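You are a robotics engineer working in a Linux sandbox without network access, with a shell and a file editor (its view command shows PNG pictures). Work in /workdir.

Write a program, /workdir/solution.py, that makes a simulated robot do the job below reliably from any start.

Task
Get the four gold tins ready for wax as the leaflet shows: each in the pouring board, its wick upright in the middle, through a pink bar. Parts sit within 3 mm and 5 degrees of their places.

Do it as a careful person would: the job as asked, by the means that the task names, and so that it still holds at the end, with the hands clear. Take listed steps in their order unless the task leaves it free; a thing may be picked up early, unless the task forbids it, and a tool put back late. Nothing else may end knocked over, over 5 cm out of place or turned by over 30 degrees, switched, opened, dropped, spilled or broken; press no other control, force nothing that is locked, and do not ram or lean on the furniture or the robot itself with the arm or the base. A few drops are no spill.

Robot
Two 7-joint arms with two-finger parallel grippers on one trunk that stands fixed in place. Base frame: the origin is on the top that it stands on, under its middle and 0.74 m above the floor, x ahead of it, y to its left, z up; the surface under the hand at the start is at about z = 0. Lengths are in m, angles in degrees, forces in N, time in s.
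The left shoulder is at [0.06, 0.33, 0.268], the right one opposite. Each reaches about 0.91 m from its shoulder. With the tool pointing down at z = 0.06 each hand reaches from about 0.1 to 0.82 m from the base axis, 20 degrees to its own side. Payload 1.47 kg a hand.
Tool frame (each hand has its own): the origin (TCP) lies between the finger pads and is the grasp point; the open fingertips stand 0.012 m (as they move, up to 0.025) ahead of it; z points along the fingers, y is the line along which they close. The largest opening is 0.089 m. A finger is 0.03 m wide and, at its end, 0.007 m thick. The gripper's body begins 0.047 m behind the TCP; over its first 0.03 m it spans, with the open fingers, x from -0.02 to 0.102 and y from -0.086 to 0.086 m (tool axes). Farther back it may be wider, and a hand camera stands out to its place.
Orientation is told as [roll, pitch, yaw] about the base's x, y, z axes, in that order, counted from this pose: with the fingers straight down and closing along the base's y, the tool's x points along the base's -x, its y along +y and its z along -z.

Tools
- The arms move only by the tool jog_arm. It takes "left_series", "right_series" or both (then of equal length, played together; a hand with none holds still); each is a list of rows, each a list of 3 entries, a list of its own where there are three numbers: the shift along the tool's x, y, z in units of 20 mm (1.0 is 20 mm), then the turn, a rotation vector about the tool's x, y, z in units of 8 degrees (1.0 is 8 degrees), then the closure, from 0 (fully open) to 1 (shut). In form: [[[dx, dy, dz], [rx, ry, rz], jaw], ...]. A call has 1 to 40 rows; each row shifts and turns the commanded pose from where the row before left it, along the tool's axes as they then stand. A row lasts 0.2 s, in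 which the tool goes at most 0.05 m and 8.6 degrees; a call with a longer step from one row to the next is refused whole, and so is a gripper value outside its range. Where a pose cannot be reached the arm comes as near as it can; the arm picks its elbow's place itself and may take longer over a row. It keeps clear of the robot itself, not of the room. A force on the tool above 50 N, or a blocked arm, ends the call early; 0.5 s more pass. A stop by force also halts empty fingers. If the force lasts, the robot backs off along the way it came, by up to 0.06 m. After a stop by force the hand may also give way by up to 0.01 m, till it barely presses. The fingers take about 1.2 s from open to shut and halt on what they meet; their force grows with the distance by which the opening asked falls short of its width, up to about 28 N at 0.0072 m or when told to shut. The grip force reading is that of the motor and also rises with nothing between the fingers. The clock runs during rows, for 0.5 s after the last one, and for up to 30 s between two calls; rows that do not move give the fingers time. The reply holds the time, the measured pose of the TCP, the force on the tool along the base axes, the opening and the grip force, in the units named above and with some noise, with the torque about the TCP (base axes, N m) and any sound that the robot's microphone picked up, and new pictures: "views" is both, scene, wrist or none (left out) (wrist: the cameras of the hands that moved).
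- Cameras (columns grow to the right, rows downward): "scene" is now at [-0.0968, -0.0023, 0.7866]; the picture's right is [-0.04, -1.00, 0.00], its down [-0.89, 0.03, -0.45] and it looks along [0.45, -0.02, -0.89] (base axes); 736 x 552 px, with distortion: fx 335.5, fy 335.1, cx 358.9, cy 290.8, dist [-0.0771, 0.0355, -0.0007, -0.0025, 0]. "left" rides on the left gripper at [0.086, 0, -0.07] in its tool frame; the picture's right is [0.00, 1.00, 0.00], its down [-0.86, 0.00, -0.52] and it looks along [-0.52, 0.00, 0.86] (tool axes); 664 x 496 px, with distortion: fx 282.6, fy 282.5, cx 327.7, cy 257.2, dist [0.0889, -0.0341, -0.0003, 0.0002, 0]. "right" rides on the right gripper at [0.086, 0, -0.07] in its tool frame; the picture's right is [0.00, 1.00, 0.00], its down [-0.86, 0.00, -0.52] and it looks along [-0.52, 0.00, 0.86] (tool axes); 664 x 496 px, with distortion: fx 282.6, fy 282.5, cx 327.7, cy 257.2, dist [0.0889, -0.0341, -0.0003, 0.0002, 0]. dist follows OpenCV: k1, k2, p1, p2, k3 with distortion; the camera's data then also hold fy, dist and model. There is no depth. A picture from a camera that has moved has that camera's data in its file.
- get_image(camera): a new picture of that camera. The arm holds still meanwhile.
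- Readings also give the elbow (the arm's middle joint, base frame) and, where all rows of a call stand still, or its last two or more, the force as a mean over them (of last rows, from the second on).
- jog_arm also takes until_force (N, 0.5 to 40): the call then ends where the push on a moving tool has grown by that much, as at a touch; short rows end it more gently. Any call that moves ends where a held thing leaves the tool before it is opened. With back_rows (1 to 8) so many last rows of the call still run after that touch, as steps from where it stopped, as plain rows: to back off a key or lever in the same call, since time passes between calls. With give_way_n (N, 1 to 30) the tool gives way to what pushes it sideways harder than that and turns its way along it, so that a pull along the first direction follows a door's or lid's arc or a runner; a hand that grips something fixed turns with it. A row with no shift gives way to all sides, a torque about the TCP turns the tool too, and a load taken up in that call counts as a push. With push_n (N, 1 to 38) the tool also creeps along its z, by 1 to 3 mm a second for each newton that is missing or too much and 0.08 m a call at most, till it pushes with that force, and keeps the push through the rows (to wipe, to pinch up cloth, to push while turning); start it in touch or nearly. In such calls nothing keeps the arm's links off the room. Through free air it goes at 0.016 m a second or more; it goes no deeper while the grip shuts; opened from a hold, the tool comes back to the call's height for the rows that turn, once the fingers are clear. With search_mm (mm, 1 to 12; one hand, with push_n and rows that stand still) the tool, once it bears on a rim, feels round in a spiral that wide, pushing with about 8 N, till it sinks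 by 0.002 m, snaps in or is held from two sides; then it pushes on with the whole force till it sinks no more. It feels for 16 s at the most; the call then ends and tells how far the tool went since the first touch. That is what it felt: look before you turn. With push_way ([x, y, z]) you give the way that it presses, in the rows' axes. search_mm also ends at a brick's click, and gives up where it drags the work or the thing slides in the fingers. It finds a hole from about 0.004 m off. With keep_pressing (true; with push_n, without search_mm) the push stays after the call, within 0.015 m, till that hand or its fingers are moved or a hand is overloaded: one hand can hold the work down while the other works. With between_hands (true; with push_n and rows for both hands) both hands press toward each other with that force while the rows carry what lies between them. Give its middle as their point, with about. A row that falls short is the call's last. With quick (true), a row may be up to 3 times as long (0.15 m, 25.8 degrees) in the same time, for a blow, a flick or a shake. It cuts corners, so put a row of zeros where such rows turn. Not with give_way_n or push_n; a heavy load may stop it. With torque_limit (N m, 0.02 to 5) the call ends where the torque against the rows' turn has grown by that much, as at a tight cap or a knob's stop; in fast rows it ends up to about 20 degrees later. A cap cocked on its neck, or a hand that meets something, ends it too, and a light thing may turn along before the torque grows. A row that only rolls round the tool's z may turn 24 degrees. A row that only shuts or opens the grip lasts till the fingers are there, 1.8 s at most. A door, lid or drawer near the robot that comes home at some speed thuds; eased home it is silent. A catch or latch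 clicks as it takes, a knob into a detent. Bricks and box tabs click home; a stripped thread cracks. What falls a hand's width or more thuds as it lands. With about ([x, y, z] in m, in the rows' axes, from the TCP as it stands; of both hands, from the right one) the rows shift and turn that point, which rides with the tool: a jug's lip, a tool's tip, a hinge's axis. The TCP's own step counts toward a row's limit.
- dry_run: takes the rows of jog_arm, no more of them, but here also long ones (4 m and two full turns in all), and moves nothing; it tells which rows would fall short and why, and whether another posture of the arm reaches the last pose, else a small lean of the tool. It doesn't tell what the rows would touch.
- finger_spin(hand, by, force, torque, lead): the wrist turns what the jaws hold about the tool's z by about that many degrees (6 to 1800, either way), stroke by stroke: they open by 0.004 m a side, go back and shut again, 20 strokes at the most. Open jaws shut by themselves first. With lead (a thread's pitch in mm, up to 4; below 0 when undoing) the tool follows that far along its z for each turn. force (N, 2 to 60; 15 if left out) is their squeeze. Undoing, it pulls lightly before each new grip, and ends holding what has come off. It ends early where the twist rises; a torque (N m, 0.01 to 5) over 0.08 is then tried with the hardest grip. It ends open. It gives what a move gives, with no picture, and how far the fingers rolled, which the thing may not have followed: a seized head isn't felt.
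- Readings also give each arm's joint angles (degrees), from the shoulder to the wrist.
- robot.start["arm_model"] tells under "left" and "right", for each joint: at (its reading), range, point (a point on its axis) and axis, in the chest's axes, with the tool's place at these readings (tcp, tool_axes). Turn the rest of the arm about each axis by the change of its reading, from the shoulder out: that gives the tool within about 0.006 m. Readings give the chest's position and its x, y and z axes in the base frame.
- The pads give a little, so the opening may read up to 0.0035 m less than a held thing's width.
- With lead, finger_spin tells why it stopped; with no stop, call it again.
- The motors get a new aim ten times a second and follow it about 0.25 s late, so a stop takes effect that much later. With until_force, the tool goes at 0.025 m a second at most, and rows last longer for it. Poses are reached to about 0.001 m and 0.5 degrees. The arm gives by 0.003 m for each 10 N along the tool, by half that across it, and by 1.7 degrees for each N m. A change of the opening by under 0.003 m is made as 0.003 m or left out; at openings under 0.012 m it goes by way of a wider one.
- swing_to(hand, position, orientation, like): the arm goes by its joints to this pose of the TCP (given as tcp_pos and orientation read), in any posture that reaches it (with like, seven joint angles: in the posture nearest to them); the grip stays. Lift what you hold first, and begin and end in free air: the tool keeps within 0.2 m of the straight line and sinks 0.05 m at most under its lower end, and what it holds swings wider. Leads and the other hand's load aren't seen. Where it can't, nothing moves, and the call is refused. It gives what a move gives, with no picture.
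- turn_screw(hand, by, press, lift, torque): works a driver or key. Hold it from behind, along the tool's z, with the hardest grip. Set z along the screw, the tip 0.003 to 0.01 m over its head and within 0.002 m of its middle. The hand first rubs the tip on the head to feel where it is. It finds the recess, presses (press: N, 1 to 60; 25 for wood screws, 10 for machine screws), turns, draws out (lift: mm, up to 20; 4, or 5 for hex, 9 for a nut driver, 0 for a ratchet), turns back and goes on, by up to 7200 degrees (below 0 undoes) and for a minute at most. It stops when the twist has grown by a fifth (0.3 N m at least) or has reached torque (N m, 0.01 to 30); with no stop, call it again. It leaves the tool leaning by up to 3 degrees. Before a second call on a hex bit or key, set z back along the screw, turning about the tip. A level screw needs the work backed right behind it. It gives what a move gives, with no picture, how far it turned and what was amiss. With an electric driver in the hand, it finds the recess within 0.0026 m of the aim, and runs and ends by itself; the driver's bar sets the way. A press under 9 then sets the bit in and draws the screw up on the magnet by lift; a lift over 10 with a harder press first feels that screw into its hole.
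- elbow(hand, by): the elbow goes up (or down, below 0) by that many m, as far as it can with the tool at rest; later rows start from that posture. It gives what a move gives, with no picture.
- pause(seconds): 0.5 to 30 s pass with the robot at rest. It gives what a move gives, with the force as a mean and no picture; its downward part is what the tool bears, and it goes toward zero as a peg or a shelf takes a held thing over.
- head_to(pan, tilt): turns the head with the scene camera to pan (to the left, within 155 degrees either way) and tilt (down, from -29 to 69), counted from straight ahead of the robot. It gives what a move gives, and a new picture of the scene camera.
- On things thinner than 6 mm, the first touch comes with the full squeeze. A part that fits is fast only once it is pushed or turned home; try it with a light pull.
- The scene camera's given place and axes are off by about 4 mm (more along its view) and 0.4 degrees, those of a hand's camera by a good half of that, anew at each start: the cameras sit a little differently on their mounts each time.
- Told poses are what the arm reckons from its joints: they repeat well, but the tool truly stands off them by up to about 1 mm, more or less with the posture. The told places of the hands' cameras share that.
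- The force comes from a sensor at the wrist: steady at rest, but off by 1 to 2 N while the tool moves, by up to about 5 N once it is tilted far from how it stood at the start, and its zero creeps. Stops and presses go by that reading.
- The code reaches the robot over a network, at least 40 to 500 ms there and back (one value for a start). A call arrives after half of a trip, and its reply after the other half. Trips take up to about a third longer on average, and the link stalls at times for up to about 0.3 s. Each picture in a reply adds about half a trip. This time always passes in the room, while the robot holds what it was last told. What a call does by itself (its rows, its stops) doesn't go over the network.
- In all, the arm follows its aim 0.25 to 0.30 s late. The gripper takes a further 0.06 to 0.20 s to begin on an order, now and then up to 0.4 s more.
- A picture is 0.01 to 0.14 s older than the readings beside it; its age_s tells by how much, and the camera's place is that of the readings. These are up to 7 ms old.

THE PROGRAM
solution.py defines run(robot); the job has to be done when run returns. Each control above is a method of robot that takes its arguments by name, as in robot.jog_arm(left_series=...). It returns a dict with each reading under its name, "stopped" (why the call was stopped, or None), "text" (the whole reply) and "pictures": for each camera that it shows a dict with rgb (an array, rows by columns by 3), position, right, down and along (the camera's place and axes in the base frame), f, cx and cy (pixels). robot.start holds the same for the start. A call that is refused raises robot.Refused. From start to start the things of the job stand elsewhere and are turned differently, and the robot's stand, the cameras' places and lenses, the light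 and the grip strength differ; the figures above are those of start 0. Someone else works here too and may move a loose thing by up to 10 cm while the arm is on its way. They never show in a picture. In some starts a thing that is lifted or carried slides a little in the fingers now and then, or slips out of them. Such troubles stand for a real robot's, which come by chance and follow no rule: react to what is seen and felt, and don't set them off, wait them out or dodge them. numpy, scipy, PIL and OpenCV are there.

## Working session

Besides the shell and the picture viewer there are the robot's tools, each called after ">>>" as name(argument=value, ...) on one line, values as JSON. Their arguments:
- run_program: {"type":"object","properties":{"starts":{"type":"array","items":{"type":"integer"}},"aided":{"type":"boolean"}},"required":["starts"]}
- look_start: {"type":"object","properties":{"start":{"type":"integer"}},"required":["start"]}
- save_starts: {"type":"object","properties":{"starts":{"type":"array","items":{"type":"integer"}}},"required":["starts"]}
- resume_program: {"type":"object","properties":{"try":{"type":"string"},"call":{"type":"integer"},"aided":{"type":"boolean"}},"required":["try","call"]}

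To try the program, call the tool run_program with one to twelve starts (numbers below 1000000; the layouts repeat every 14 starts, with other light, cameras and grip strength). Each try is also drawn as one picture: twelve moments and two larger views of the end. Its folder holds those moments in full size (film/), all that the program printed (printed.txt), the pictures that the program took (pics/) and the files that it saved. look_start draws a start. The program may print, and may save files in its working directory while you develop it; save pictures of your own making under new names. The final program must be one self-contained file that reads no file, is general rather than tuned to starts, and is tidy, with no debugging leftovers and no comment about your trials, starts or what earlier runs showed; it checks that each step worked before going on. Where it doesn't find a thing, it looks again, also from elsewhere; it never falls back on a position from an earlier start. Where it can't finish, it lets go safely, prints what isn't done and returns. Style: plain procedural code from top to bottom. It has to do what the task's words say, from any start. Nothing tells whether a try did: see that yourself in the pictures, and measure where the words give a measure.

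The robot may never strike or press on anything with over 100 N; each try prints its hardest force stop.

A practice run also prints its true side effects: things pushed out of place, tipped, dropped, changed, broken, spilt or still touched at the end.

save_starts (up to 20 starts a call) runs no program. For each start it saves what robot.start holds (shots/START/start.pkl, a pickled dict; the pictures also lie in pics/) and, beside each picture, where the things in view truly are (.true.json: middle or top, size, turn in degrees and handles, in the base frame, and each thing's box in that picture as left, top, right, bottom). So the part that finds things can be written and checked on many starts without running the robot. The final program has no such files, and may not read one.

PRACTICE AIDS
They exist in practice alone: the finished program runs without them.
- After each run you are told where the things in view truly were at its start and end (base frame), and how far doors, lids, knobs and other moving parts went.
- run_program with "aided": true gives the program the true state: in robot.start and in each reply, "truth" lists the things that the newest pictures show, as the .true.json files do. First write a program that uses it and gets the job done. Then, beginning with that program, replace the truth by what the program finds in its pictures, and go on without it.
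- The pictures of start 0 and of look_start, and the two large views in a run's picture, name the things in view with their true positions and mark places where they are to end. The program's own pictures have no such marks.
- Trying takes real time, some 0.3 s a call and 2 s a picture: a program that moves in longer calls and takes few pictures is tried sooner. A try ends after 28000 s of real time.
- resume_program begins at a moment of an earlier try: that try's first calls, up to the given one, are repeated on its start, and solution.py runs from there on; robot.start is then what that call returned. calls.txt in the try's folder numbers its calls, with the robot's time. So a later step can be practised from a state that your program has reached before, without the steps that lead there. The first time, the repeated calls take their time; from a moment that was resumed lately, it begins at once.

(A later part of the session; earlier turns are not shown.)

View /tmp/a.png

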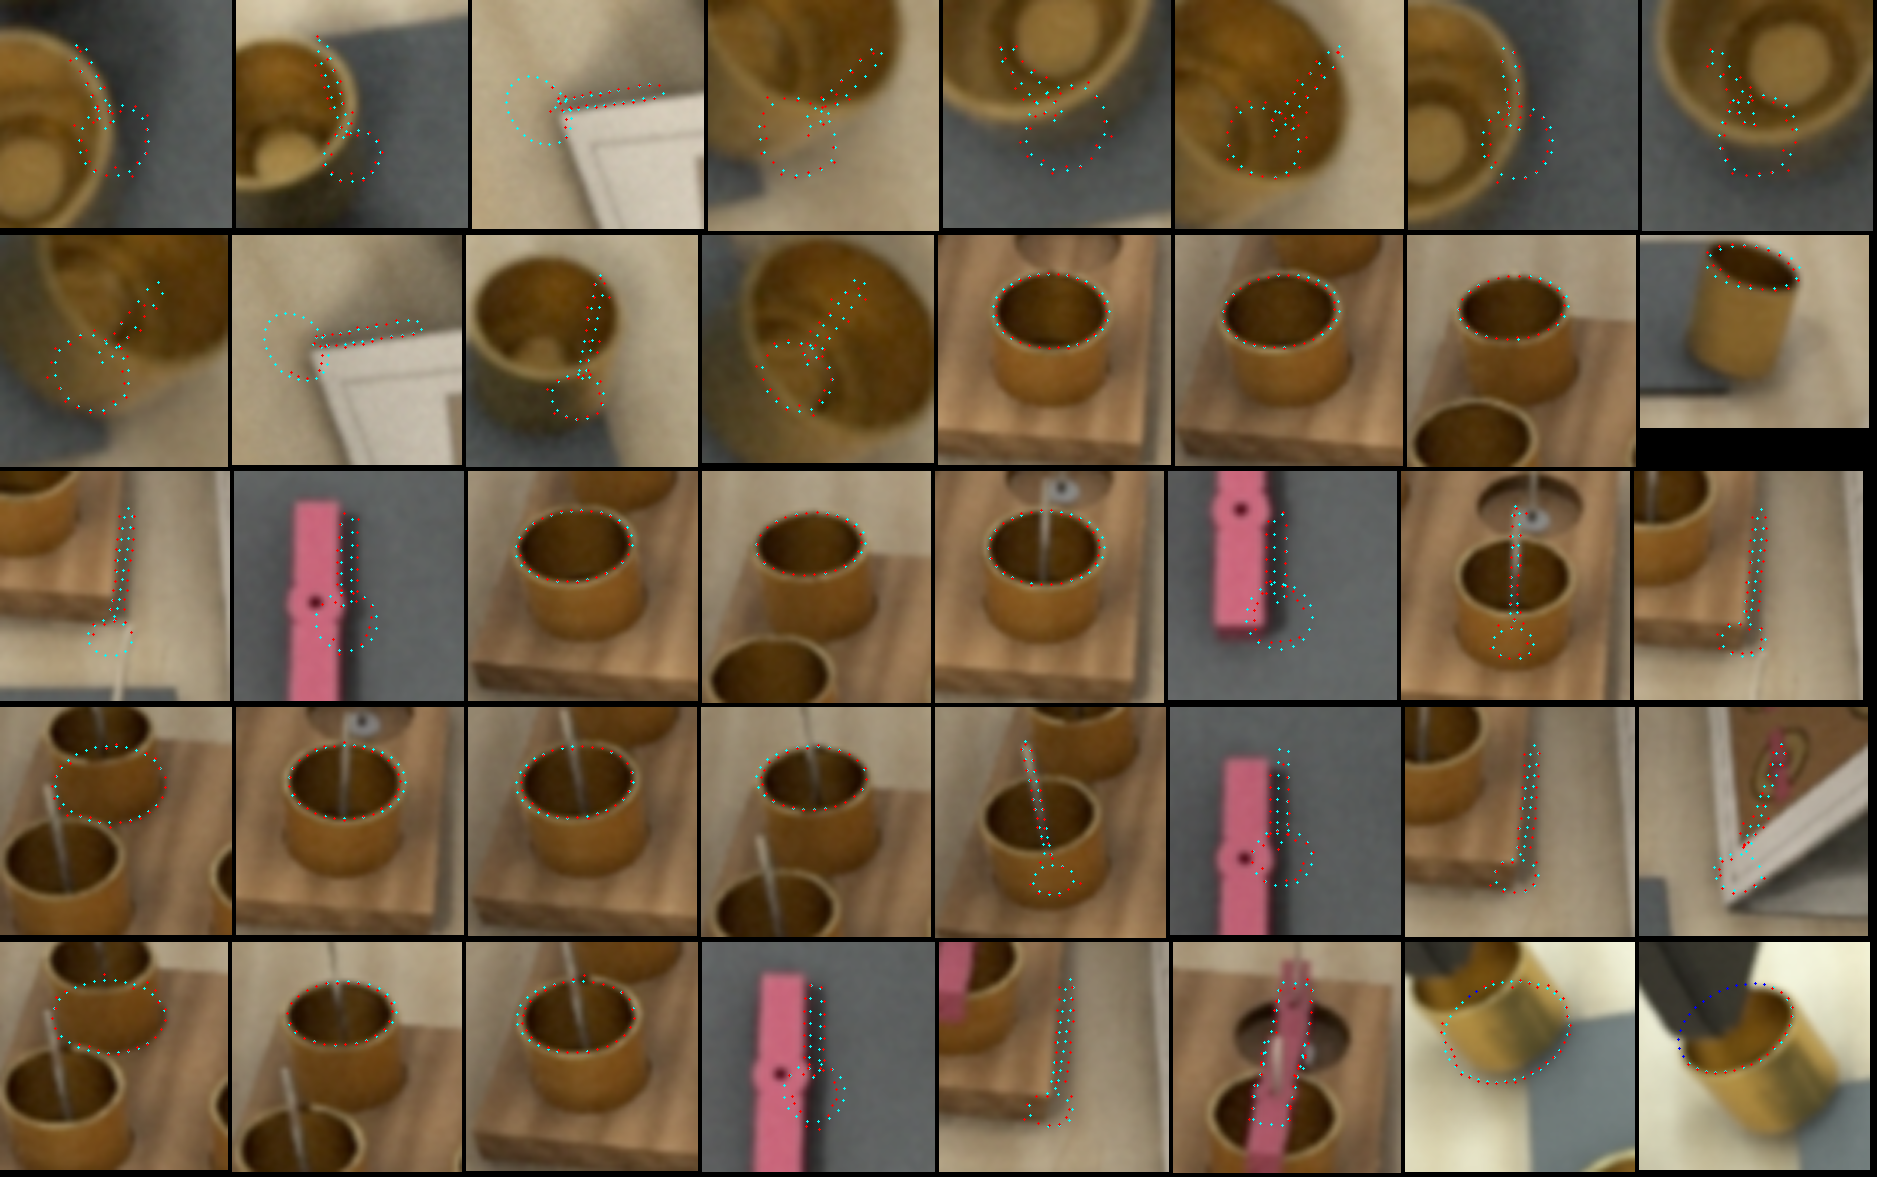

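```bash
cd /workdir; ls -la . dev runs; cat dev/p1_motion.py
```

```text
.:
total 52
drwxr-xr-x  7 agent agent  4096 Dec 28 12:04 .
drwxr-xr-x 22 root  root   4096 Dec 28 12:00 ..
drwxr-xr-x  2 agent agent  4096 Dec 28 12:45 dev
drwxr-xr-x  2 agent agent  4096 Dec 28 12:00 pics
drwxr-xr-x 14 agent agent  4096 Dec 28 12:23 runs
drwxr-xr-x 16 agent agent  4096 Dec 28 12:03 shots
-rw-r--r--  1 agent agent 21338 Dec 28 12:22 solution.py
drwxr-xr-x  3 agent agent  4096 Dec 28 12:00 start0

dev:
total 96
drwxr-xr-x 2 agent agent  4096 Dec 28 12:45 .
drwxr-xr-x 7 agent agent  4096 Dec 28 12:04 ..
-rw-r--r-- 1 agent agent  1916 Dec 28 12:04 base.py
-rw-r--r-- 1 agent agent  1847 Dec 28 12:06 cam.py
-rw-r--r-- 1 agent agent  1413 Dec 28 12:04 e1.py
-rw-r--r-- 1 agent agent  3051 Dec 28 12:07 e2.py
-rw-r--r-- 1 agent agent  7137 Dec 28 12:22 e3.py
-rw-r--r-- 1 agent agent  4037 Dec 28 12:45 lib.py
-rw-r--r-- 1 agent agent  3350 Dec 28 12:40 mounts.pkl
-rw-r--r-- 1 agent agent  4971 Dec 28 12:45 p0_parts.py
-rw-r--r-- 1 agent agent  6161 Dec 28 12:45 p1_motion.py
-rw-r--r-- 1 agent agent  7734 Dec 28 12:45 p2_vision.py
-rw-r--r-- 1 agent agent 12163 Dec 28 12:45 p2b_find.py
-rw-r--r-- 1 agent agent  8444 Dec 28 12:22 p3_plan.py
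-rw-r--r-- 1 agent agent   466 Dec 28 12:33 psheet.py
-rw-r--r-- 1 agent agent   467 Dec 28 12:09 sheet.py

runs:
total 56
drwxr-xr-x 14 agent agent 4096 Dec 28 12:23 .
drwxr-xr-x  7 agent agent 4096 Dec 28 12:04 ..
drwxr-xr-x  3 agent agent 4096 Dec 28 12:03 002_start12
drwxr-xr-x  4 agent agent 4096 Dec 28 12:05 003_start0
drwxr-xr-x  4 agent agent 4096 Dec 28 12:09 004_start0
drwxr-xr-x  4 agent agent 4096 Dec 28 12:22 005_start0
drwxr-xr-x  4 agent agent 4096 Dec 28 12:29 006_start1
drwxr-xr-x  4 agent agent 4096 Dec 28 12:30 006_start10
drwxr-xr-x  4 agent agent 4096 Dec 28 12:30 006_start11
drwxr-xr-x  4 agent agent 4096 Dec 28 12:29 006_start12
drwxr-xr-x  4 agent agent 4096 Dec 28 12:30 006_start13
drwxr-xr-x  4 agent agent 4096 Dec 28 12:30 006_start2
drwxr-xr-x  4 agent agent 4096 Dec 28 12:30 006_start7
drwxr-xr-x  4 agent agent 4096 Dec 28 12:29 006_start8
import cv2
import numpy as np
from scipy.spatial.transform import Rotation

# ---------------------------------------------------------------- poses

UP = np.array([0.0, 0.0, 1.0])
DOWN = np.diag([-1.0, 1.0, -1.0])


def frame(position=(0, 0, 0), axes=None):
    pose = np.eye(4)
    pose[:3, 3] = position
    if axes is not None:
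        pose[:3, :3] = axes
    return pose


def turn(vector):
    """The rotation matrix of a rotation vector in radians."""
    return cv2.Rodrigues(np.asarray(vector, float))[0]


def turn_of(axes):
    return Rotation.from_matrix(axes).as_rotvec()


def spin(degrees):
    return turn(UP * np.radians(degrees))


def place(pose, points):
    return np.asarray(points, float) @ pose[:3, :3].T + pose[:3, 3]


def shifted(pose, shift):
    return frame(pose[:3, 3] + shift, pose[:3, :3])


def unit(vectors):
    return vectors / np.maximum(np.linalg.norm(vectors, axis=-1, keepdims=True), 1e-12)


def lean_to(axis):
    """The shortest rotation vector that takes the vertical to this axis."""
    side = np.array([-axis[1], axis[0], 0.0])
    size = np.linalg.norm(side)
    return np.arctan2(size, axis[2]) * (side / size if size > 1e-9 else np.array([1.0, 0.0, 0.0]))


def tilt_of(axis):
    return np.degrees(np.arccos(np.clip(axis[2], -1, 1)))


def heading(vector):
    return np.degrees(np.arctan2(vector[1], vector[0]))


def wrapped(angle, period=360.0):
    return (angle + period / 2) % period - period / 2


def distance(a, b):
    return float(np.linalg.norm(a[:3, 3] - b[:3, 3]))


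def ring(radius, z, count):
    angle = np.arange(count) * 2 * np.pi / count
    return np.c_[radius * np.cos(angle), radius * np.sin(angle), np.full(count, z)]


def lattice(xs, ys, zs):
    return np.stack(np.meshgrid(xs, ys, zs, indexing="ij"), -1).reshape(-1, 3)


def mirrored(solids, axis):
    return [solid * np.where(np.arange(3) == axis, side, 1) for side in (1, -1) for solid in solids]


def nudged(pose, pivot, change):
    """The pose shifted by change[:3] (m) and turned about the pivot by change[3:] (degrees)."""
    rotation = turn(np.radians(change[3:]))
    return frame(pivot + change[:3] + rotation @ (pose[:3, 3] - pivot), rotation @ pose[:3, :3])


# ---------------------------------------------------------------- the arms

HANDS = ("left", "right")
SHOULDER = {"left": np.array([0.06, 0.33, 0.268]), "right": np.array([0.06, -0.33, 0.268])}
OPEN = 0.0888
FLANGE = 0.247
WRIST_OFFSET = 0.076
TRAVEL_Z = 0.19

state = {}


def tool_at(x, y, z, yaw, lean=(0, 0, 0)):
    return frame((x, y, z), turn(lean) @ spin(yaw) @ DOWN)


def measured(hand):
    reply = state["reply"]
    axes = Rotation.from_euler("xyz", reply[hand + "_orientation"], degrees=True).as_matrix()
    return frame(reply[hand + "_tcp_pos"], axes @ DOWN)


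def opening(hand):
    return state["reply"][hand + "_gripper_width"]


def tool_angles(hand, pose):
    """The tool's lean, the arm's bearing, and the tool's twist (0 to 360) counted from that bearing."""
    lean = lean_to(-pose[:3, 2])
    yaw = heading(-turn(-lean) @ pose[:3, 0])
    bearing = heading(pose[:3, 3] - FLANGE * pose[:3, 2] - SHOULDER[hand])
    return lean, bearing, (yaw - bearing) % 360


def wrist_reach(hand, pose):
    """How far the wrist joint is from the shoulder."""
    along = pose[:3, 2]
    out = pose[:3, 3] - FLANGE * along - SHOULDER[hand]
    return np.hypot(out @ along, np.linalg.norm(np.cross(out, along)) - WRIST_OFFSET)


def route(hand, start, goal):
    """Poses along a straight line, turning the way that the last joint allows."""
    lean0, bearing0, twist0 = tool_angles(hand, start)
    lean1, bearing1, twist1 = tool_angles(hand, goal)
    yaw0, yaw1 = bearing0 + twist0, bearing1 + twist1
    angle = abs(yaw1 - yaw0) + np.degrees(np.linalg.norm(lean1 - lean0))
    count = int(max(1, np.ceil(distance(start, goal) / 0.035), np.ceil(angle / 8.0)))
    poses = []
    for s in np.arange(1, count + 1) / count:
        position = start[:3, 3] + s * (goal[:3, 3] - start[:3, 3])
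        poses.append(tool_at(*position, yaw0 + s * (yaw1 - yaw0), lean0 + s * (lean1 - lean0)))
    return poses


def line(start, goal, step=0.03):
    """Poses along a straight line with the shortest turn."""
    rotation = turn_of(goal[:3, :3] @ start[:3, :3].T)
    count = int(max(1, np.ceil(distance(start, goal) / step), np.ceil(np.degrees(np.linalg.norm(rotation)) / 8.0)))
    return [frame(start[:3, 3] + s * (goal[:3, 3] - start[:3, 3]), turn(s * rotation) @ start[:3, :3])
            for s in np.arange(1, count + 1) / count]


def rows_for(hand, poses):
    rows, before = [], state["aim"][hand]
    for pose in poses:
        step = np.linalg.inv(before) @ pose
        rows.append([(step[:3, 3] / 0.02).tolist(), (np.degrees(turn_of(step[:3, :3])) / 8).tolist(), state["jaw"][hand]])
        before = pose
    return rows


def follow(hand, poses, **options):
    """Run the tool through these poses. Returns why it stopped short, or None."""
    for first in range(0, len(poses), 40):
        part = poses[first:first + 40]
        state["reply"] = state["robot"].jog_arm(**{hand + "_series": rows_for(hand, part)}, **options)
        now, stopped = measured(hand), state["reply"]["stopped"]
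        miss = np.degrees(np.linalg.norm(turn_of(now[:3, :3].T @ part[-1][:3, :3])))
        if stopped or distance(now, part[-1]) > 0.004 or miss > 2:
            state["aim"][hand] = now
            return stopped or "fell short"
        state["aim"][hand] = shifted(part[-1], 0.25 * (now[:3, 3] - part[-1][:3, 3]))
    return None


def slide(hand, goal, step=0.03, **options):
    return follow(hand, line(state["aim"][hand], goal, step), **options)


def set_jaw(hand, width):
    state["jaw"][hand] = float(np.clip(1 - width / OPEN, 0, 1))
    follow(hand, [state["aim"][hand]])


def reachable(hand, poses):
    """Whether the arm can run through these poses from where it is."""
    kept = poses[::-1][::int(np.ceil(len(poses) / 40))][::-1]
    try:
        reply = state["robot"].dry_run(**{hand + "_series": rows_for(hand, kept)})
    except state["robot"].Refused:
        return False
    return "fall short" not in reply["text"]
```

```bash
cd /workdir; cat dev/p0_parts.py; cat dev/p2_vision.py
```

```text
# ---------------------------------------------------------------- the things, each in its own frame (origin under its middle)

KINDS = ("tin", "wick", "bar")
HEIGHT = {"tin": 0.042, "wick": 0.073, "bar": 0.0155}
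TIN_RADIUS, TAB_RADIUS, STEM_RADIUS = 0.028, 0.010, 0.0015
BAR_HALF, BAR_SIDE, BOSS_RADIUS, FOOT_HEIGHT = 0.036, 0.007, 0.0085, 0.0055
POCKETS = np.array([[0.048, 0.048], [-0.048, 0.048], [0.048, -0.048], [-0.048, -0.048]])
SEATED_Z = {"tin": 0.012, "wick": 0.016, "bar": 0.0485}
SLABS = {"board": (0.095, 0.095, 0.022), "tin mat": (0.095, 0.090, 0.006), "wick mat": (0.115, 0.095, 0.006)}
LEAFLET_HALF, LEAFLET_HEIGHT, LEAFLET_SLOPE = 0.21, 0.265, 0.51

STEM = np.vstack([ring(STEM_RADIUS, z, 8) for z in (0.016, HEIGHT["wick"])])
TAB = np.vstack([ring(TAB_RADIUS, z, 24) for z in (0, 0.001)])
MOUTH = ring(0.0259, 0.0417, 36)
POCKET_RIMS = [ring(0.029, SLABS["board"][2], 36) + [x, y, 0] for x, y in POCKETS]
SHEET = np.array([[LEAFLET_SLOPE * z, y, z] for y in np.linspace(-1, 1, 5) * LEAFLET_HALF for z in (0.002, LEAFLET_HEIGHT)])
SOLIDS = {
    "tin": [np.vstack([ring(0.0255, 0, 36), ring(0.0275, 0.002, 36), ring(TIN_RADIUS, HEIGHT["tin"], 36)])],
    "wick": [np.vstack([STEM, ring(0.002, 0, 8)]), TAB],
    "bar": [lattice([-BAR_HALF, 0, BAR_HALF], [-BAR_SIDE, BAR_SIDE], [FOOT_HEIGHT, 0.0153]),
            np.vstack([ring(0.0088, z, 20) for z in (FOOT_HEIGHT, 0.0153)]),
            *mirrored([np.vstack([lattice([0.0313, BAR_HALF], [-BAR_SIDE, BAR_SIDE], [0]),
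                                  lattice([0.0278, BAR_HALF], [-BAR_SIDE, BAR_SIDE], [0.0064])])], 0)],
    **{name: [lattice(np.linspace(-x, x, 5), np.linspace(-y, y, 5), [0, z])] for name, (x, y, z) in SLABS.items()},
}
CLOUD = {
    "tin": np.vstack([ring(TIN_RADIUS, z, count) for z, count in ((0.002, 24), (0.015, 24), (0.029, 24), (0.042, 48))]),
    "wick": np.vstack([ring(TAB_RADIUS, 0.0005, 12), lattice([0], [0], np.linspace(0.005, HEIGHT["wick"], 14))]),
    "bar": lattice(np.linspace(-BAR_HALF, BAR_HALF, 11), [-BAR_SIDE, BAR_SIDE], [0, HEIGHT["bar"]]),
}
FINGERS = mirrored([lattice([-0.0146, 0.0146], [0.0446, 0.0466], [-0.025, 0.0111]),
                    lattice([-0.0147, 0.0147], [0.0464, 0.0524], [-0.0055, 0.0113]),
                    lattice([-0.0147, 0.0147], [0.0464, 0.0533], [-0.025, -0.0055])], 1)
FINGER_LINKS = mirrored([lattice([-0.02, 0.016], [0.0484, 0.08], [-0.05, -0.022])], 1)


def middle_of(kind, pose):
    return place(pose, UP * HEIGHT[kind] / 2)


def resting(kind, axes, spot):
    """The pose of a part, turned like this, that rests with its middle over this spot of a level surface."""
    lowest = (np.vstack(SOLIDS[kind]) @ axes[2]).min()
    return frame(spot - np.r_[axes[:2, 2] * HEIGHT[kind] / 2, lowest], axes)


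def ground(points, margin=0.0):
    """The height of the table, mat or board under these points."""
    height = np.zeros(points.shape[:-1])
    for name, pose in state["slabs"].items():
        local = np.abs((points[..., :2] - pose[:2, 3]) @ pose[:2, :2])
        height = np.maximum(height, SLABS[name][2] * (local < np.add(SLABS[name][:2], margin)).all(-1))
    return height


def fingertip(width):
    """How far the fingertips stand ahead of the TCP at this opening."""
    return 0.012 + np.sqrt(0.055 ** 2 - (0.0355 - (OPEN - width) / 2) ** 2) - 0.042


def hand_boxes(narrow, wide):
    """Boxes (tool frame, one side of y) round the hand as it opens from narrow to wide."""
    tip = fingertip(narrow)
    return np.array([
        [[-0.015, narrow / 2, tip - 0.050], [0.015, wide / 2 + 0.009, tip]],
        [[-0.020, narrow / 2, -0.080], [0.020, wide / 2 + 0.028, tip - 0.042]],
        [[-0.020, narrow / 2, -0.090], [0.020, 0.060 + 0.3 * wide, tip - 0.056]],
        [[-0.022, 0.0, -0.090], [0.022, 0.052, -0.047]],
        [[-0.040, 0.0, -0.160], [0.040, 0.052, -0.085]],
        [[-0.048, 0.0, -0.300], [0.048, 0.048, -0.160]],
        [[0.069, 0.0, -0.090], [0.103, 0.014, -0.052]],
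        [[0.030, 0.0, -0.140], [0.090, 0.006, -0.075]]])


def room_gap(points):
    """How far these points are in front of the leaflet, the shelves beside it and the wall behind."""
    local = place(np.linalg.inv(state["leaflet"]), points)
    sheet = (LEAFLET_SLOPE * local[..., 2] - local[..., 0]) * 0.89
    sheet = np.maximum(sheet, np.maximum(np.abs(local[..., 1]) - LEAFLET_HALF, local[..., 2] - LEAFLET_HEIGHT) - 0.005)
    back = state["leaflet"][0, 3]
    shelves = np.maximum(back + 0.055 - points[..., 0], points[..., 2] - 0.12)
    return np.minimum(np.minimum(sheet, shelves), back + 0.17 - points[..., 0])


def body_gap(points):
    """About how far these points are from the arms' bases and the head's post."""
    gap = np.hypot(points[..., 0] - 0.03, points[..., 1]) - 0.06
    radius = np.interp(points[..., 2], [0.12, 0.22], [0.065, 0.105])
    for shoulder in SHOULDER.values():
        gap = np.minimum(gap, np.linalg.norm(points[..., :2] - shoulder[:2], axis=-1) - radius)
    return gap


# ---------------------------------------------------------------- pictures

CAMERA_MOUNT = frame([0.086, 0, -0.07], Rotation.from_euler("YZ", [-31.2, 90], degrees=True).as_matrix())


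def view_of(camera, picture):
    """A picture with its camera's pose, its colour maps and the pixels that the hand hides."""
    rgb = cv2.GaussianBlur(picture["rgb"].astype(np.float32), (0, 0), 0.7)
    logs = np.log(cv2.GaussianBlur(rgb, (0, 0), 0.6) + 6)
    behind = np.log(cv2.medianBlur(rgb.astype(np.uint8), 25).astype(np.float32) + 6)
    light, warm, tone = np.log(rgb.mean(2) + 6), logs[..., 0] - logs[..., 2], logs @ np.float32([-1, 2, -1])
    view = {"dist": picture["dist"], "focus": np.array([picture["f"], picture["fy"]]),
            "middle": np.array([picture["cx"], picture["cy"]]), "hidden": np.zeros(light.shape, np.float32),
            "rgb": rgb, "colour": logs / 0.3, "dark": -light / 0.2, "warm": warm / 0.2, "cool": -warm / 0.2,
            "pale": (light - 0.5 * warm) / 0.2, "thin": np.linalg.norm(logs - behind, axis=2) / 0.25,
            "gold": np.clip((tone - 0.2) / 0.22, 0, 1), "pink": np.clip((-tone - 0.25) / 0.4, 0, 1)}
    if camera == "scene":
        axes = np.array([picture["right"], picture["down"], picture["along"]], float).T
        view["pose"] = frame(picture["position"], Rotation.from_matrix(axes).as_matrix())
        return view
    view["tool"], width = measured(camera), opening(camera)
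    view["pose"] = view["tool"] @ state["mount"][camera]
    boxes = [lattice(*(np.linspace(low, high, 4) for low, high in box.T)) for box in hand_boxes(width, width)[:4]]
    view["hidden"] = covered(view, [(view["tool"], mirrored(boxes, 1))], 3)
    return view


def look(camera):
    return view_of(camera, state["robot"].get_image(camera=camera)["pictures"][camera])


def project(view, points):
    local = (points - view["pose"][:3, 3]) @ view["pose"][:3, :3]
    flat = local[..., :2] / np.maximum(local[..., 2:], 0.01)
    x, y = np.clip(flat[..., 0], -1.6, 1.6), np.clip(flat[..., 1], -1.6, 1.6)
    k1, k2, p1, p2, k3 = view["dist"]
    r2 = np.minimum(x * x + y * y, 2.4)
    bend = np.stack([2 * p1 * x * y + p2 * (r2 + 2 * x * x), p1 * (r2 + 2 * y * y) + 2 * p2 * x * y], -1)
    return (flat * (1 + r2 * (k1 + r2 * (k2 + r2 * k3)))[..., None] + bend) * view["focus"] + view["middle"]


def sample(image, pixels, outside=0.0):
    spots = np.clip(pixels, -9, 2000).astype(np.float32)
    return np.concatenate([cv2.remap(image, spots[first:first + 30000], None, cv2.INTER_LINEAR, borderValue=outside)
                           for first in range(0, len(spots), 30000)])


def covered(view, bodies, margin):
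    """The hidden pixels, with those added that these (pose, convex solids) cover, and a margin round them."""
    image = view["hidden"].copy()
    for pose, solids in bodies:
        for solid in solids:
            points = place(pose, solid)
            if np.max((points - view["pose"][:3, 3]) @ view["pose"][:3, 2]) > 0.02:
                hull = cv2.convexHull(np.clip(project(view, points), -3000, 3000).round().astype(np.int32))
                cv2.fillConvexPoly(image, hull, 1.0)
                cv2.polylines(image, [hull], True, 1.0, 2 * margin)
    return image


def outline(view, pose, solids):
    """Points (in the part's frame) on the outline of these convex solids, with their outward normals in the picture."""
    points, normals, hulls = [], [], []
    for solid in solids:
        pixels = project(view, place(pose, solid)).astype(np.float32)
        order = cv2.convexHull(pixels, returnPoints=False)[:, 0]
        closed = np.r_[order, order[0]]
        sides = np.diff(pixels[closed], axis=0)
        run = np.r_[0, np.cumsum(np.linalg.norm(sides, axis=1))]
        count = int(np.clip(run[-1] / 3, 8, 120))
        stops = (np.arange(count) + 0.5) * run[-1] / count
        points.append(np.stack([np.interp(stops, run, column) for column in solid[closed].T], 1))
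        normals.append(unit(sides[np.clip(np.searchsorted(run, stops) - 1, 0, len(sides) - 1)][:, ::-1] * [1, -1]))
        hulls.append(pixels[order])
    owner = np.repeat(np.arange(len(solids)), [len(part) for part in points])
    points, normals = np.vstack(points), np.vstack(normals)
    beyond = project(view, place(pose, points)) + normals
    keep = np.ones(len(points), bool)
    for index, hull in enumerate(hulls):
        sides, arms = np.roll(hull, -1, 0) - hull, beyond[:, None] - hull
        keep &= (owner == index) | (sides[:, 0] * arms[..., 1] < sides[:, 1] * arms[..., 0]).any(1)
    return points[keep], normals[keep]


def find_edges(view, pose, solids, feature, reach, hidden):
    """Look across the outline for where the feature falls off. Rows: point, normal, found pixel, strength, clear."""
    points, normals = outline(view, pose, solids)
    pixels = project(view, place(pose, points))
    steps = np.arange(-reach - 2, reach + 2.1, 0.5)
    across = pixels[:, None] + normals[:, None] * steps[:, None]
    profile, colours = sample(view[feature], across), sample(view["rgb"], across)
    clear = sample(hidden, across, 1.0) == 0
    clear = clear[:, :-8] & clear[:, 8:] & clear[:, 4:-4]
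    fall = profile[:, :-8] - profile[:, 8:]
    fall = np.clip(np.linalg.norm(fall, axis=2) if fall.ndim == 3 else fall, 0, 1) * clear
    slope = np.linalg.norm(colours[:, 5:-3] - colours[:, 3:-5], axis=2)
    score = fall * np.sqrt(slope)
    best = np.clip(np.argmax(score * np.exp(-0.7 * (steps[4:-4] / reach) ** 2), 1), 1, score.shape[1] - 2)
    rows = np.arange(len(points))
    before, peak, after = (score[rows, best + k] for k in (-1, 0, 1))
    offset = steps[4:-4][best] + 0.5 * np.clip(0.5 * (after - before) / np.maximum(2 * peak - before - after, 1e-6), -1, 1)
    strength = np.clip(2 * fall[rows, best] - 0.4, 0, 1)
    return np.c_[points, normals, pixels + normals * offset[:, None], strength, clear[:, clear.shape[1] // 2]]


def edge_misses(view, pose, edges):
    return ((project(view, place(pose, edges[:, :3])) - edges[:, 5:7]) * edges[:, 3:5]).sum(1)


def adjust(arrange, count, shapes, reaches):
    """Fit `count` numbers, each about 1 at most, so that the shapes meet their edges in the pictures.

    arrange(numbers) gives a (view, pose, hidden pixels) for each picture. Returns the numbers and, for each
    shape, how many outline points there are, how many are in clear view and how many lie on an edge."""
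    numbers = np.zeros(count)
    for reach in reaches:
        found = [[find_edges(view, pose, solids, feature, reach, hidden) for feature, solids in shapes]
                 for view, pose, hidden in arrange(numbers)]
        edges = [np.vstack(parts) for parts in found]
        strength = np.concatenate([rows[:, 7] for rows in edges])

        def misses(trial):
            return np.concatenate([edge_misses(view, pose, rows) for (view, pose, _), rows in zip(arrange(trial), edges)])

        miss = misses(numbers)
        slopes = np.stack([(misses(numbers + 0.01 * nudge) - miss) / 0.01 for nudge in np.eye(count)], 1)
        step = np.zeros(count)
        for width in (1.0, 0.5, 0.3, 0.2):
            weight = 0.3 * strength / (1 + ((miss + slopes @ step) / max(0.7, width * reach)) ** 2) ** 2
            weighted = slopes.T * weight
            step = -np.linalg.solve(weighted @ slopes + np.eye(count), weighted @ miss + numbers)
        numbers = numbers + step
    tally = np.zeros((len(shapes), 3))
    for (view, pose, _), parts in zip(arrange(numbers), found):
        for index, rows in enumerate(parts):
            met = rows[:, 7] * np.exp(-0.5 * (edge_misses(view, pose, rows) / 1.0) ** 2)
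            tally[index] += len(rows), rows[:, 8].sum(), (met * rows[:, 8]).sum()
    return numbers, tally
```

```bash
cd /workdir; cat dev/p2b_find.py
```

```text
# ---------------------------------------------------------------- finding things in pictures

CELL = 0.002
TABLE = lattice(np.arange(0.06, 0.62, CELL), np.arange(-0.68, 0.68, CELL), [0.0]).reshape(280, -1, 3)
COARSE, FINE = (12, 8, 5, 3, 2), (6, 4, 2, 2)


def calibrate(hand, view):
    """Find how the hand's camera sits on its mount, from the open fingers in its picture."""
    tool = view["tool"]
    hidden = covered({**view, "hidden": 0 * view["hidden"]}, [(tool, FINGER_LINKS)], 6)

    def mount(numbers):
        return nudged(CAMERA_MOUNT, CAMERA_MOUNT[:3, 3], numbers * [0.003, 0.003, 0.003, 0.25, 0.25, 0.25])

    numbers, tally = adjust(lambda numbers: [({**view, "pose": tool @ mount(numbers)}, tool, hidden)],
                            6, [("dark", FINGERS)], (20, 14) + COARSE)
    state["mount"][hand] = mount(numbers)
    view["pose"] = tool @ state["mount"][hand]
    return tally[0, 2] > 0.7 * tally[0, 1]


def fit(view, shapes, pose, pivot, play, reaches, hidden=None, axes=np.eye(3)):
    """Shift and turn a thing, by about `play` (m, degrees) along and about these axes, onto its edges in a picture."""
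    hidden = view["hidden"] if hidden is None else hidden

    def moved(numbers):
        change = numbers * play
        return nudged(pose, pivot, np.r_[axes @ change[:3], axes @ change[3:]])

    numbers, tally = adjust(lambda numbers: [(view, moved(numbers), hidden)], 6, shapes, reaches)
    total, clear, met = tally.sum(0)
    return {"pose": moved(numbers), "seen": clear / total, "match": met / max(clear, 1), "strain": np.abs(numbers).max(),
            "matches": tally[:, 2] / np.maximum(tally[:, 1], 1), "range": np.linalg.norm(pivot - view["pose"][:3, 3])}


def shapes_of(kind, pose, view):
    """The outlines that show a part, each with the colour map that falls off across it."""
    if kind == "bar":
        return [("pink", SOLIDS["bar"])]
    if kind == "wick":
        return [("thin", [STEM]), ("colour", [TAB])]
    facing = unit(view["pose"][:3, 3] - place(pose, UP * HEIGHT["tin"])) @ pose[:3, 2] > 0.25
    return [("dark", [MOUTH])] * int(facing) + [("gold", SOLIDS["tin"])] * int(not facing or pose[2, 2] < 0.7)


def fit_part(view, kind, pose, reaches=FINE, hidden=None, rise=0.004):
    standing = kind == "wick" and pose[2, 2] > 0.99
    play = [0.008, 0.008, 0.002, 1, 1, 1] if standing else [0.008, 0.008, rise, 6, 6, 15]
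    found = fit(view, shapes_of(kind, pose, view), pose, middle_of(kind, pose), play, reaches, hidden)
    needed = 0.45 if kind == "wick" or (kind == "tin" and pose[2, 2] < 0.7) else 0.62
    return {**found, "kind": kind, "good": found["seen"] > 0.5 and found["match"] > needed and found["strain"] < 4}


def bodies_of(things):
    return [(thing["pose"], SOLIDS[thing["kind"]]) for thing in things]


def from_above(view, image, points, hidden):
    """A map of the table: the picture's values at these points, 0 where they don't show or lie off the work area."""
    pixels = project(view, points)
    clear = (sample(hidden, pixels, 1.0) == 0) & (room_gap(points) > 0) & (body_gap(points) > -0.005)
    return sample(image.astype(np.float32), pixels) * clear


def oblong_scores(plan, half_length, half_width, border, yaws):
    """For each yaw and each cell of a map: its mean inside an oblong there, less its mean on a border round it."""
    size = int(np.hypot(half_length + border, half_width + border) / CELL)
    cells = lattice(np.arange(-size, size + 1), np.arange(-size, size + 1), [0]).reshape(2 * size + 1, -1, 3) * CELL
    scores = []
    for yaw in yaws:
        out = (np.abs(cells @ spin(yaw))[..., :2] - [half_length, half_width]).max(-1)
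        inside, around = out <= 0, (out > 0.002) & (out <= border)
        scores.append(cv2.filter2D(plan, -1, inside / inside.sum() - around / around.sum(), borderType=cv2.BORDER_CONSTANT))
    return np.array(scores)


def find_slab(view, name, side=0):
    """The pose of the board, or of a mat on that side (1 left, -1 right), or None."""
    length, width, height = SLABS[name]
    points = TABLE + UP * height
    clear = from_above(view, np.ones_like(view["hidden"]), points, view["hidden"]) > 0
    warm, dark = (from_above(view, view[key], points, view["hidden"]) for key in ("warm", "dark"))
    bare = clear & (warm > 0.4) & (warm < 2.6)
    if not bare.any():
        return None
    bare &= dark <= np.median(dark[bare])
    warm, dark = warm - np.median(warm[bare]), dark - np.median(dark[bare])
    likeness = warm - 1.2 if name == "board" else np.minimum(-warm - 0.8, dark - 1.2)
    yaws = range(-42, 48, 6) if name == "board" else range(-90, 90, 6)
    scores = oblong_scores(np.clip(2 * likeness, -1, 1) * clear, length, width, 0.016, yaws) * (TABLE[..., 1] * side >= 0)
    turned, row, column = np.unravel_index(scores.argmax(), scores.shape)
    pose = frame(TABLE[row, column], spin(yaws[turned]))
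    found = fit(view, [("warm" if name == "board" else "cool", SOLIDS[name])], pose, pose[:3, 3], [0.01, 0.01, 0, 0, 0, 5], COARSE)
    return found["pose"] if scores.max() > 0.8 and found["match"] > 0.3 else None


def find_leaflet(view):
    """The pose of the leaflet's foot, which the hands have to keep off, or None."""
    along, up = np.linspace(-1, 1, 24) * LEAFLET_HALF, np.linspace(0.01, 0.25, 12)
    edge = np.vstack([lattice([0], along, [0.002]), *([LEAFLET_SLOPE, 0, 1] * up[:, None] + [0, y, 0] for y in along[[0, -1]])])
    inward = np.vstack([np.tile([0.45, 0, 0.89], (24, 1)), np.tile([0, 1, 0], (12, 1)), np.tile([0, -1, 0], (12, 1))]) * 0.005
    feet = lattice(np.arange(0.36, 0.62, 0.004), np.arange(-0.30, 0.20, 0.005), [0])
    scores = []
    for yaw in range(-12, 13, 2):
        inner, outer = (sample(view["pale"], project(view, feet[:, None] + (edge + s * inward) @ spin(yaw).T)) for s in (1, -1))
        score = np.clip(inner - outer, -0.5, 1).mean(1)
        scores.append((score.max(), yaw, *feet[score.argmax()]))
    score, yaw, *foot = max(scores)
    return frame(foot, spin(yaw)) if score > 0.3 else None


def tin_guesses(view, spot, any_way):
    away = unit((spot - view["pose"][:3, 3]) * [1, 1, 0])
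    groups = [[frame(spot + shift * away) for shift in (0, 0.012, -0.012)]]
    if any_way:
        turns = [turn([np.pi, 0, 0])] + [spin(yaw) @ turn([np.pi / 2, 0, 0]) for yaw in range(0, 360, 30)]
        groups.append([resting("tin", axes, spot + shift * away) for axes in turns for shift in (0, -0.014)])
    return groups


def bar_guesses(spot, yaw):
    levels = [spot[2]] + [SEATED_Z["bar"], SEATED_Z["bar"] + FOOT_HEIGHT] * int(spot[2] >= SLABS["board"][2])
    return [[resting("bar", spin(yaw) @ turn([np.radians(roll), 0, 0]), np.r_[spot[:2], z])
             for roll in (0, 90, 180, -90) for z in levels]]


def along_sight(view, spot, pose):
    """The pose moved along the line of sight through this spot, keeping its height."""
    sight = spot - view["pose"][:3, 3]
    return shifted(pose, sight * [1, 1, 0] * (pose[2, 3] - ground(spot)) / sight[2])


def find_coloured(view, kind, known, any_way):
    """Tins or bars in this picture other than the known things."""
    base = TABLE + UP * ground(TABLE)[..., None]
    level, colour = (0.042, "gold") if kind == "tin" else (0.012, "pink")
    size, yaws = ((0.020, 0.020, 0.012), [0]) if kind == "tin" else ((0.034, 0.006, 0.012), range(0, 180, 10))
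    bodies = bodies_of([thing for thing in known if thing["kind"] == kind])
    found, tried = [], np.ones(TABLE.shape[:2], bool)
    for _ in range(8):
        plan = from_above(view, view[colour], base + UP * level, covered(view, bodies + bodies_of(found), 2))
        scores = (oblong_scores(plan, *size, yaws) + cv2.blur(plan, (5, 5))) * tried
        if scores.max() < 1.0:
            break
        turned, row, column = np.unravel_index(scores.argmax(), scores.shape)
        spot = base[row, column]
        tried &= np.linalg.norm(base - spot, axis=2) > 0.025
        for group in tin_guesses(view, spot, any_way) if kind == "tin" else bar_guesses(spot, yaws[turned]):
            group = [along_sight(view, spot, pose) if kind == "bar" else pose for pose in group]
            fits = [fit_part(view, kind, pose, COARSE) for pose in group]
            fits = [part for part in fits if part["good"] and not overlaps(part, known + found)]
            if fits:
                found.append(max(fits, key=lambda part: part["match"] - 0.01 * part["strain"]))
                break
    return found


def overlaps(part, things):
    """Whether one of these things already is about where this part is."""
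    room = {"tin": 0.04, "wick": 0.015, "bar": 0.011}[part["kind"]]
    middle = middle_of(part["kind"], part["pose"])
    return any(np.linalg.norm(middle_of(thing["kind"], thing["pose"]) - middle) < room
               for thing in things if thing["kind"] == part["kind"])


def stem_scores(view, feet, axes, lengths, hidden):
    """How well a thin streak shows along each of these stems, and ends with it."""
    points = feet[:, None] + axes[:, None] * np.r_[lengths, 0.079, 0.084][:, None]
    pixels = project(view, points)
    run = pixels[:, -1] - pixels[:, 0]
    half = STEM_RADIUS * view["focus"][0] / np.linalg.norm(points - view["pose"][:3, 3], axis=2, keepdims=True) + 2.5
    across = unit(run[:, ::-1] * [1, -1])[:, None] * half
    on, left, right = (sample(view["pale"], pixels + side * across) for side in (0, 1, -1))
    streak = np.clip(np.maximum(on - np.maximum(left, right), 0.7 * (np.minimum(left, right) - on)), 0, 1)
    streak *= sample(hidden, pixels, 1.0) == 0
    return (streak[:, :-2].mean(1) - 0.25 * streak[:, -2:].mean(1)) * (np.linalg.norm(run, axis=1) > 14)


def wick_guesses(view, known, hidden, any_way):
    """Feet, axes and scores of stems that stand on the ground; with any_way also of those that lie, or lean in a tin."""
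    base = TABLE + UP * ground(TABLE)[..., None]
    ways = [(UP[None], 0.03, 0.0)]
    if any_way:
        ways.append((ring(0.993, -0.118, 72), 0.006, TAB_RADIUS))
    guesses = [(np.zeros((0, 3)), np.zeros((0, 3)), np.zeros(0))]
    for axes, level, foot_height in ways:
        thin = from_above(view, view["thin"], base + UP * level, hidden) * (np.abs(base - view["pose"][:3, 3]).max(2) < 0.4)
        spots = base[thin > max(0.35, np.partition(thin.ravel(), -4000)[-4000])]
        feet = (spots[:, None] - axes * [0.035, 0.035, 0] + UP * foot_height).reshape(-1, 3)
        if len(feet):
            axes = np.tile(axes, (len(spots), 1))
            guesses.append((feet, axes, stem_scores(view, feet, axes, np.linspace(0.012, 0.070, 12), hidden)))
    for tin in [thing for thing in known if thing["kind"] == "tin" and any_way]:
        feet = lattice(np.arange(-4, 5) * 0.004, np.arange(-4, 5) * 0.004, [0.011])
        feet = feet[np.hypot(feet[:, 0], feet[:, 1]) < 0.019]
        rests = np.vstack([ring(radius, HEIGHT["tin"], int(radius / 0.0003) + 1) for radius in np.arange(9) * 0.003])
        axes = unit(rests[None] - feet[:, None]).reshape(-1, 3) @ tin["pose"][:3, :3].T
        feet = place(tin["pose"], np.repeat(feet, len(rests), 0))
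        guesses.append((feet, axes, stem_scores(view, feet, axes, np.linspace(0.030, 0.070, 12), hidden)))
    return (np.concatenate(column) for column in zip(*guesses))


def find_wicks(view, known, any_way):
    """Wicks in this picture other than the known things."""
    hidden = covered(view, bodies_of([thing for thing in known if thing["kind"] != "tin"]), 2)
    feet, axes, scores = wick_guesses(view, known, hidden, any_way)
    found = []
    for _ in range(24 if any_way else 10):
        if not len(scores) or scores.max() < 0.25:
            break
        best = scores.argmax()
        part = fit_part(view, "wick", frame(feet[best], turn(lean_to(axes[best]))), (4, 3, 2, 2))
        part["score"] = scores[best]
        scores[(np.linalg.norm(feet - feet[best], axis=1) < 0.008) & (axes @ axes[best] > 0.96)] = 0
        if part["good"] and not overlaps(part, known + found):
            found.append(part)
            middles = project(view, (feet + 0.04 * axes)[:, None])
            scores *= sample(covered(view, bodies_of([part]), 4), middles)[:, 0] == 0
    return found
```

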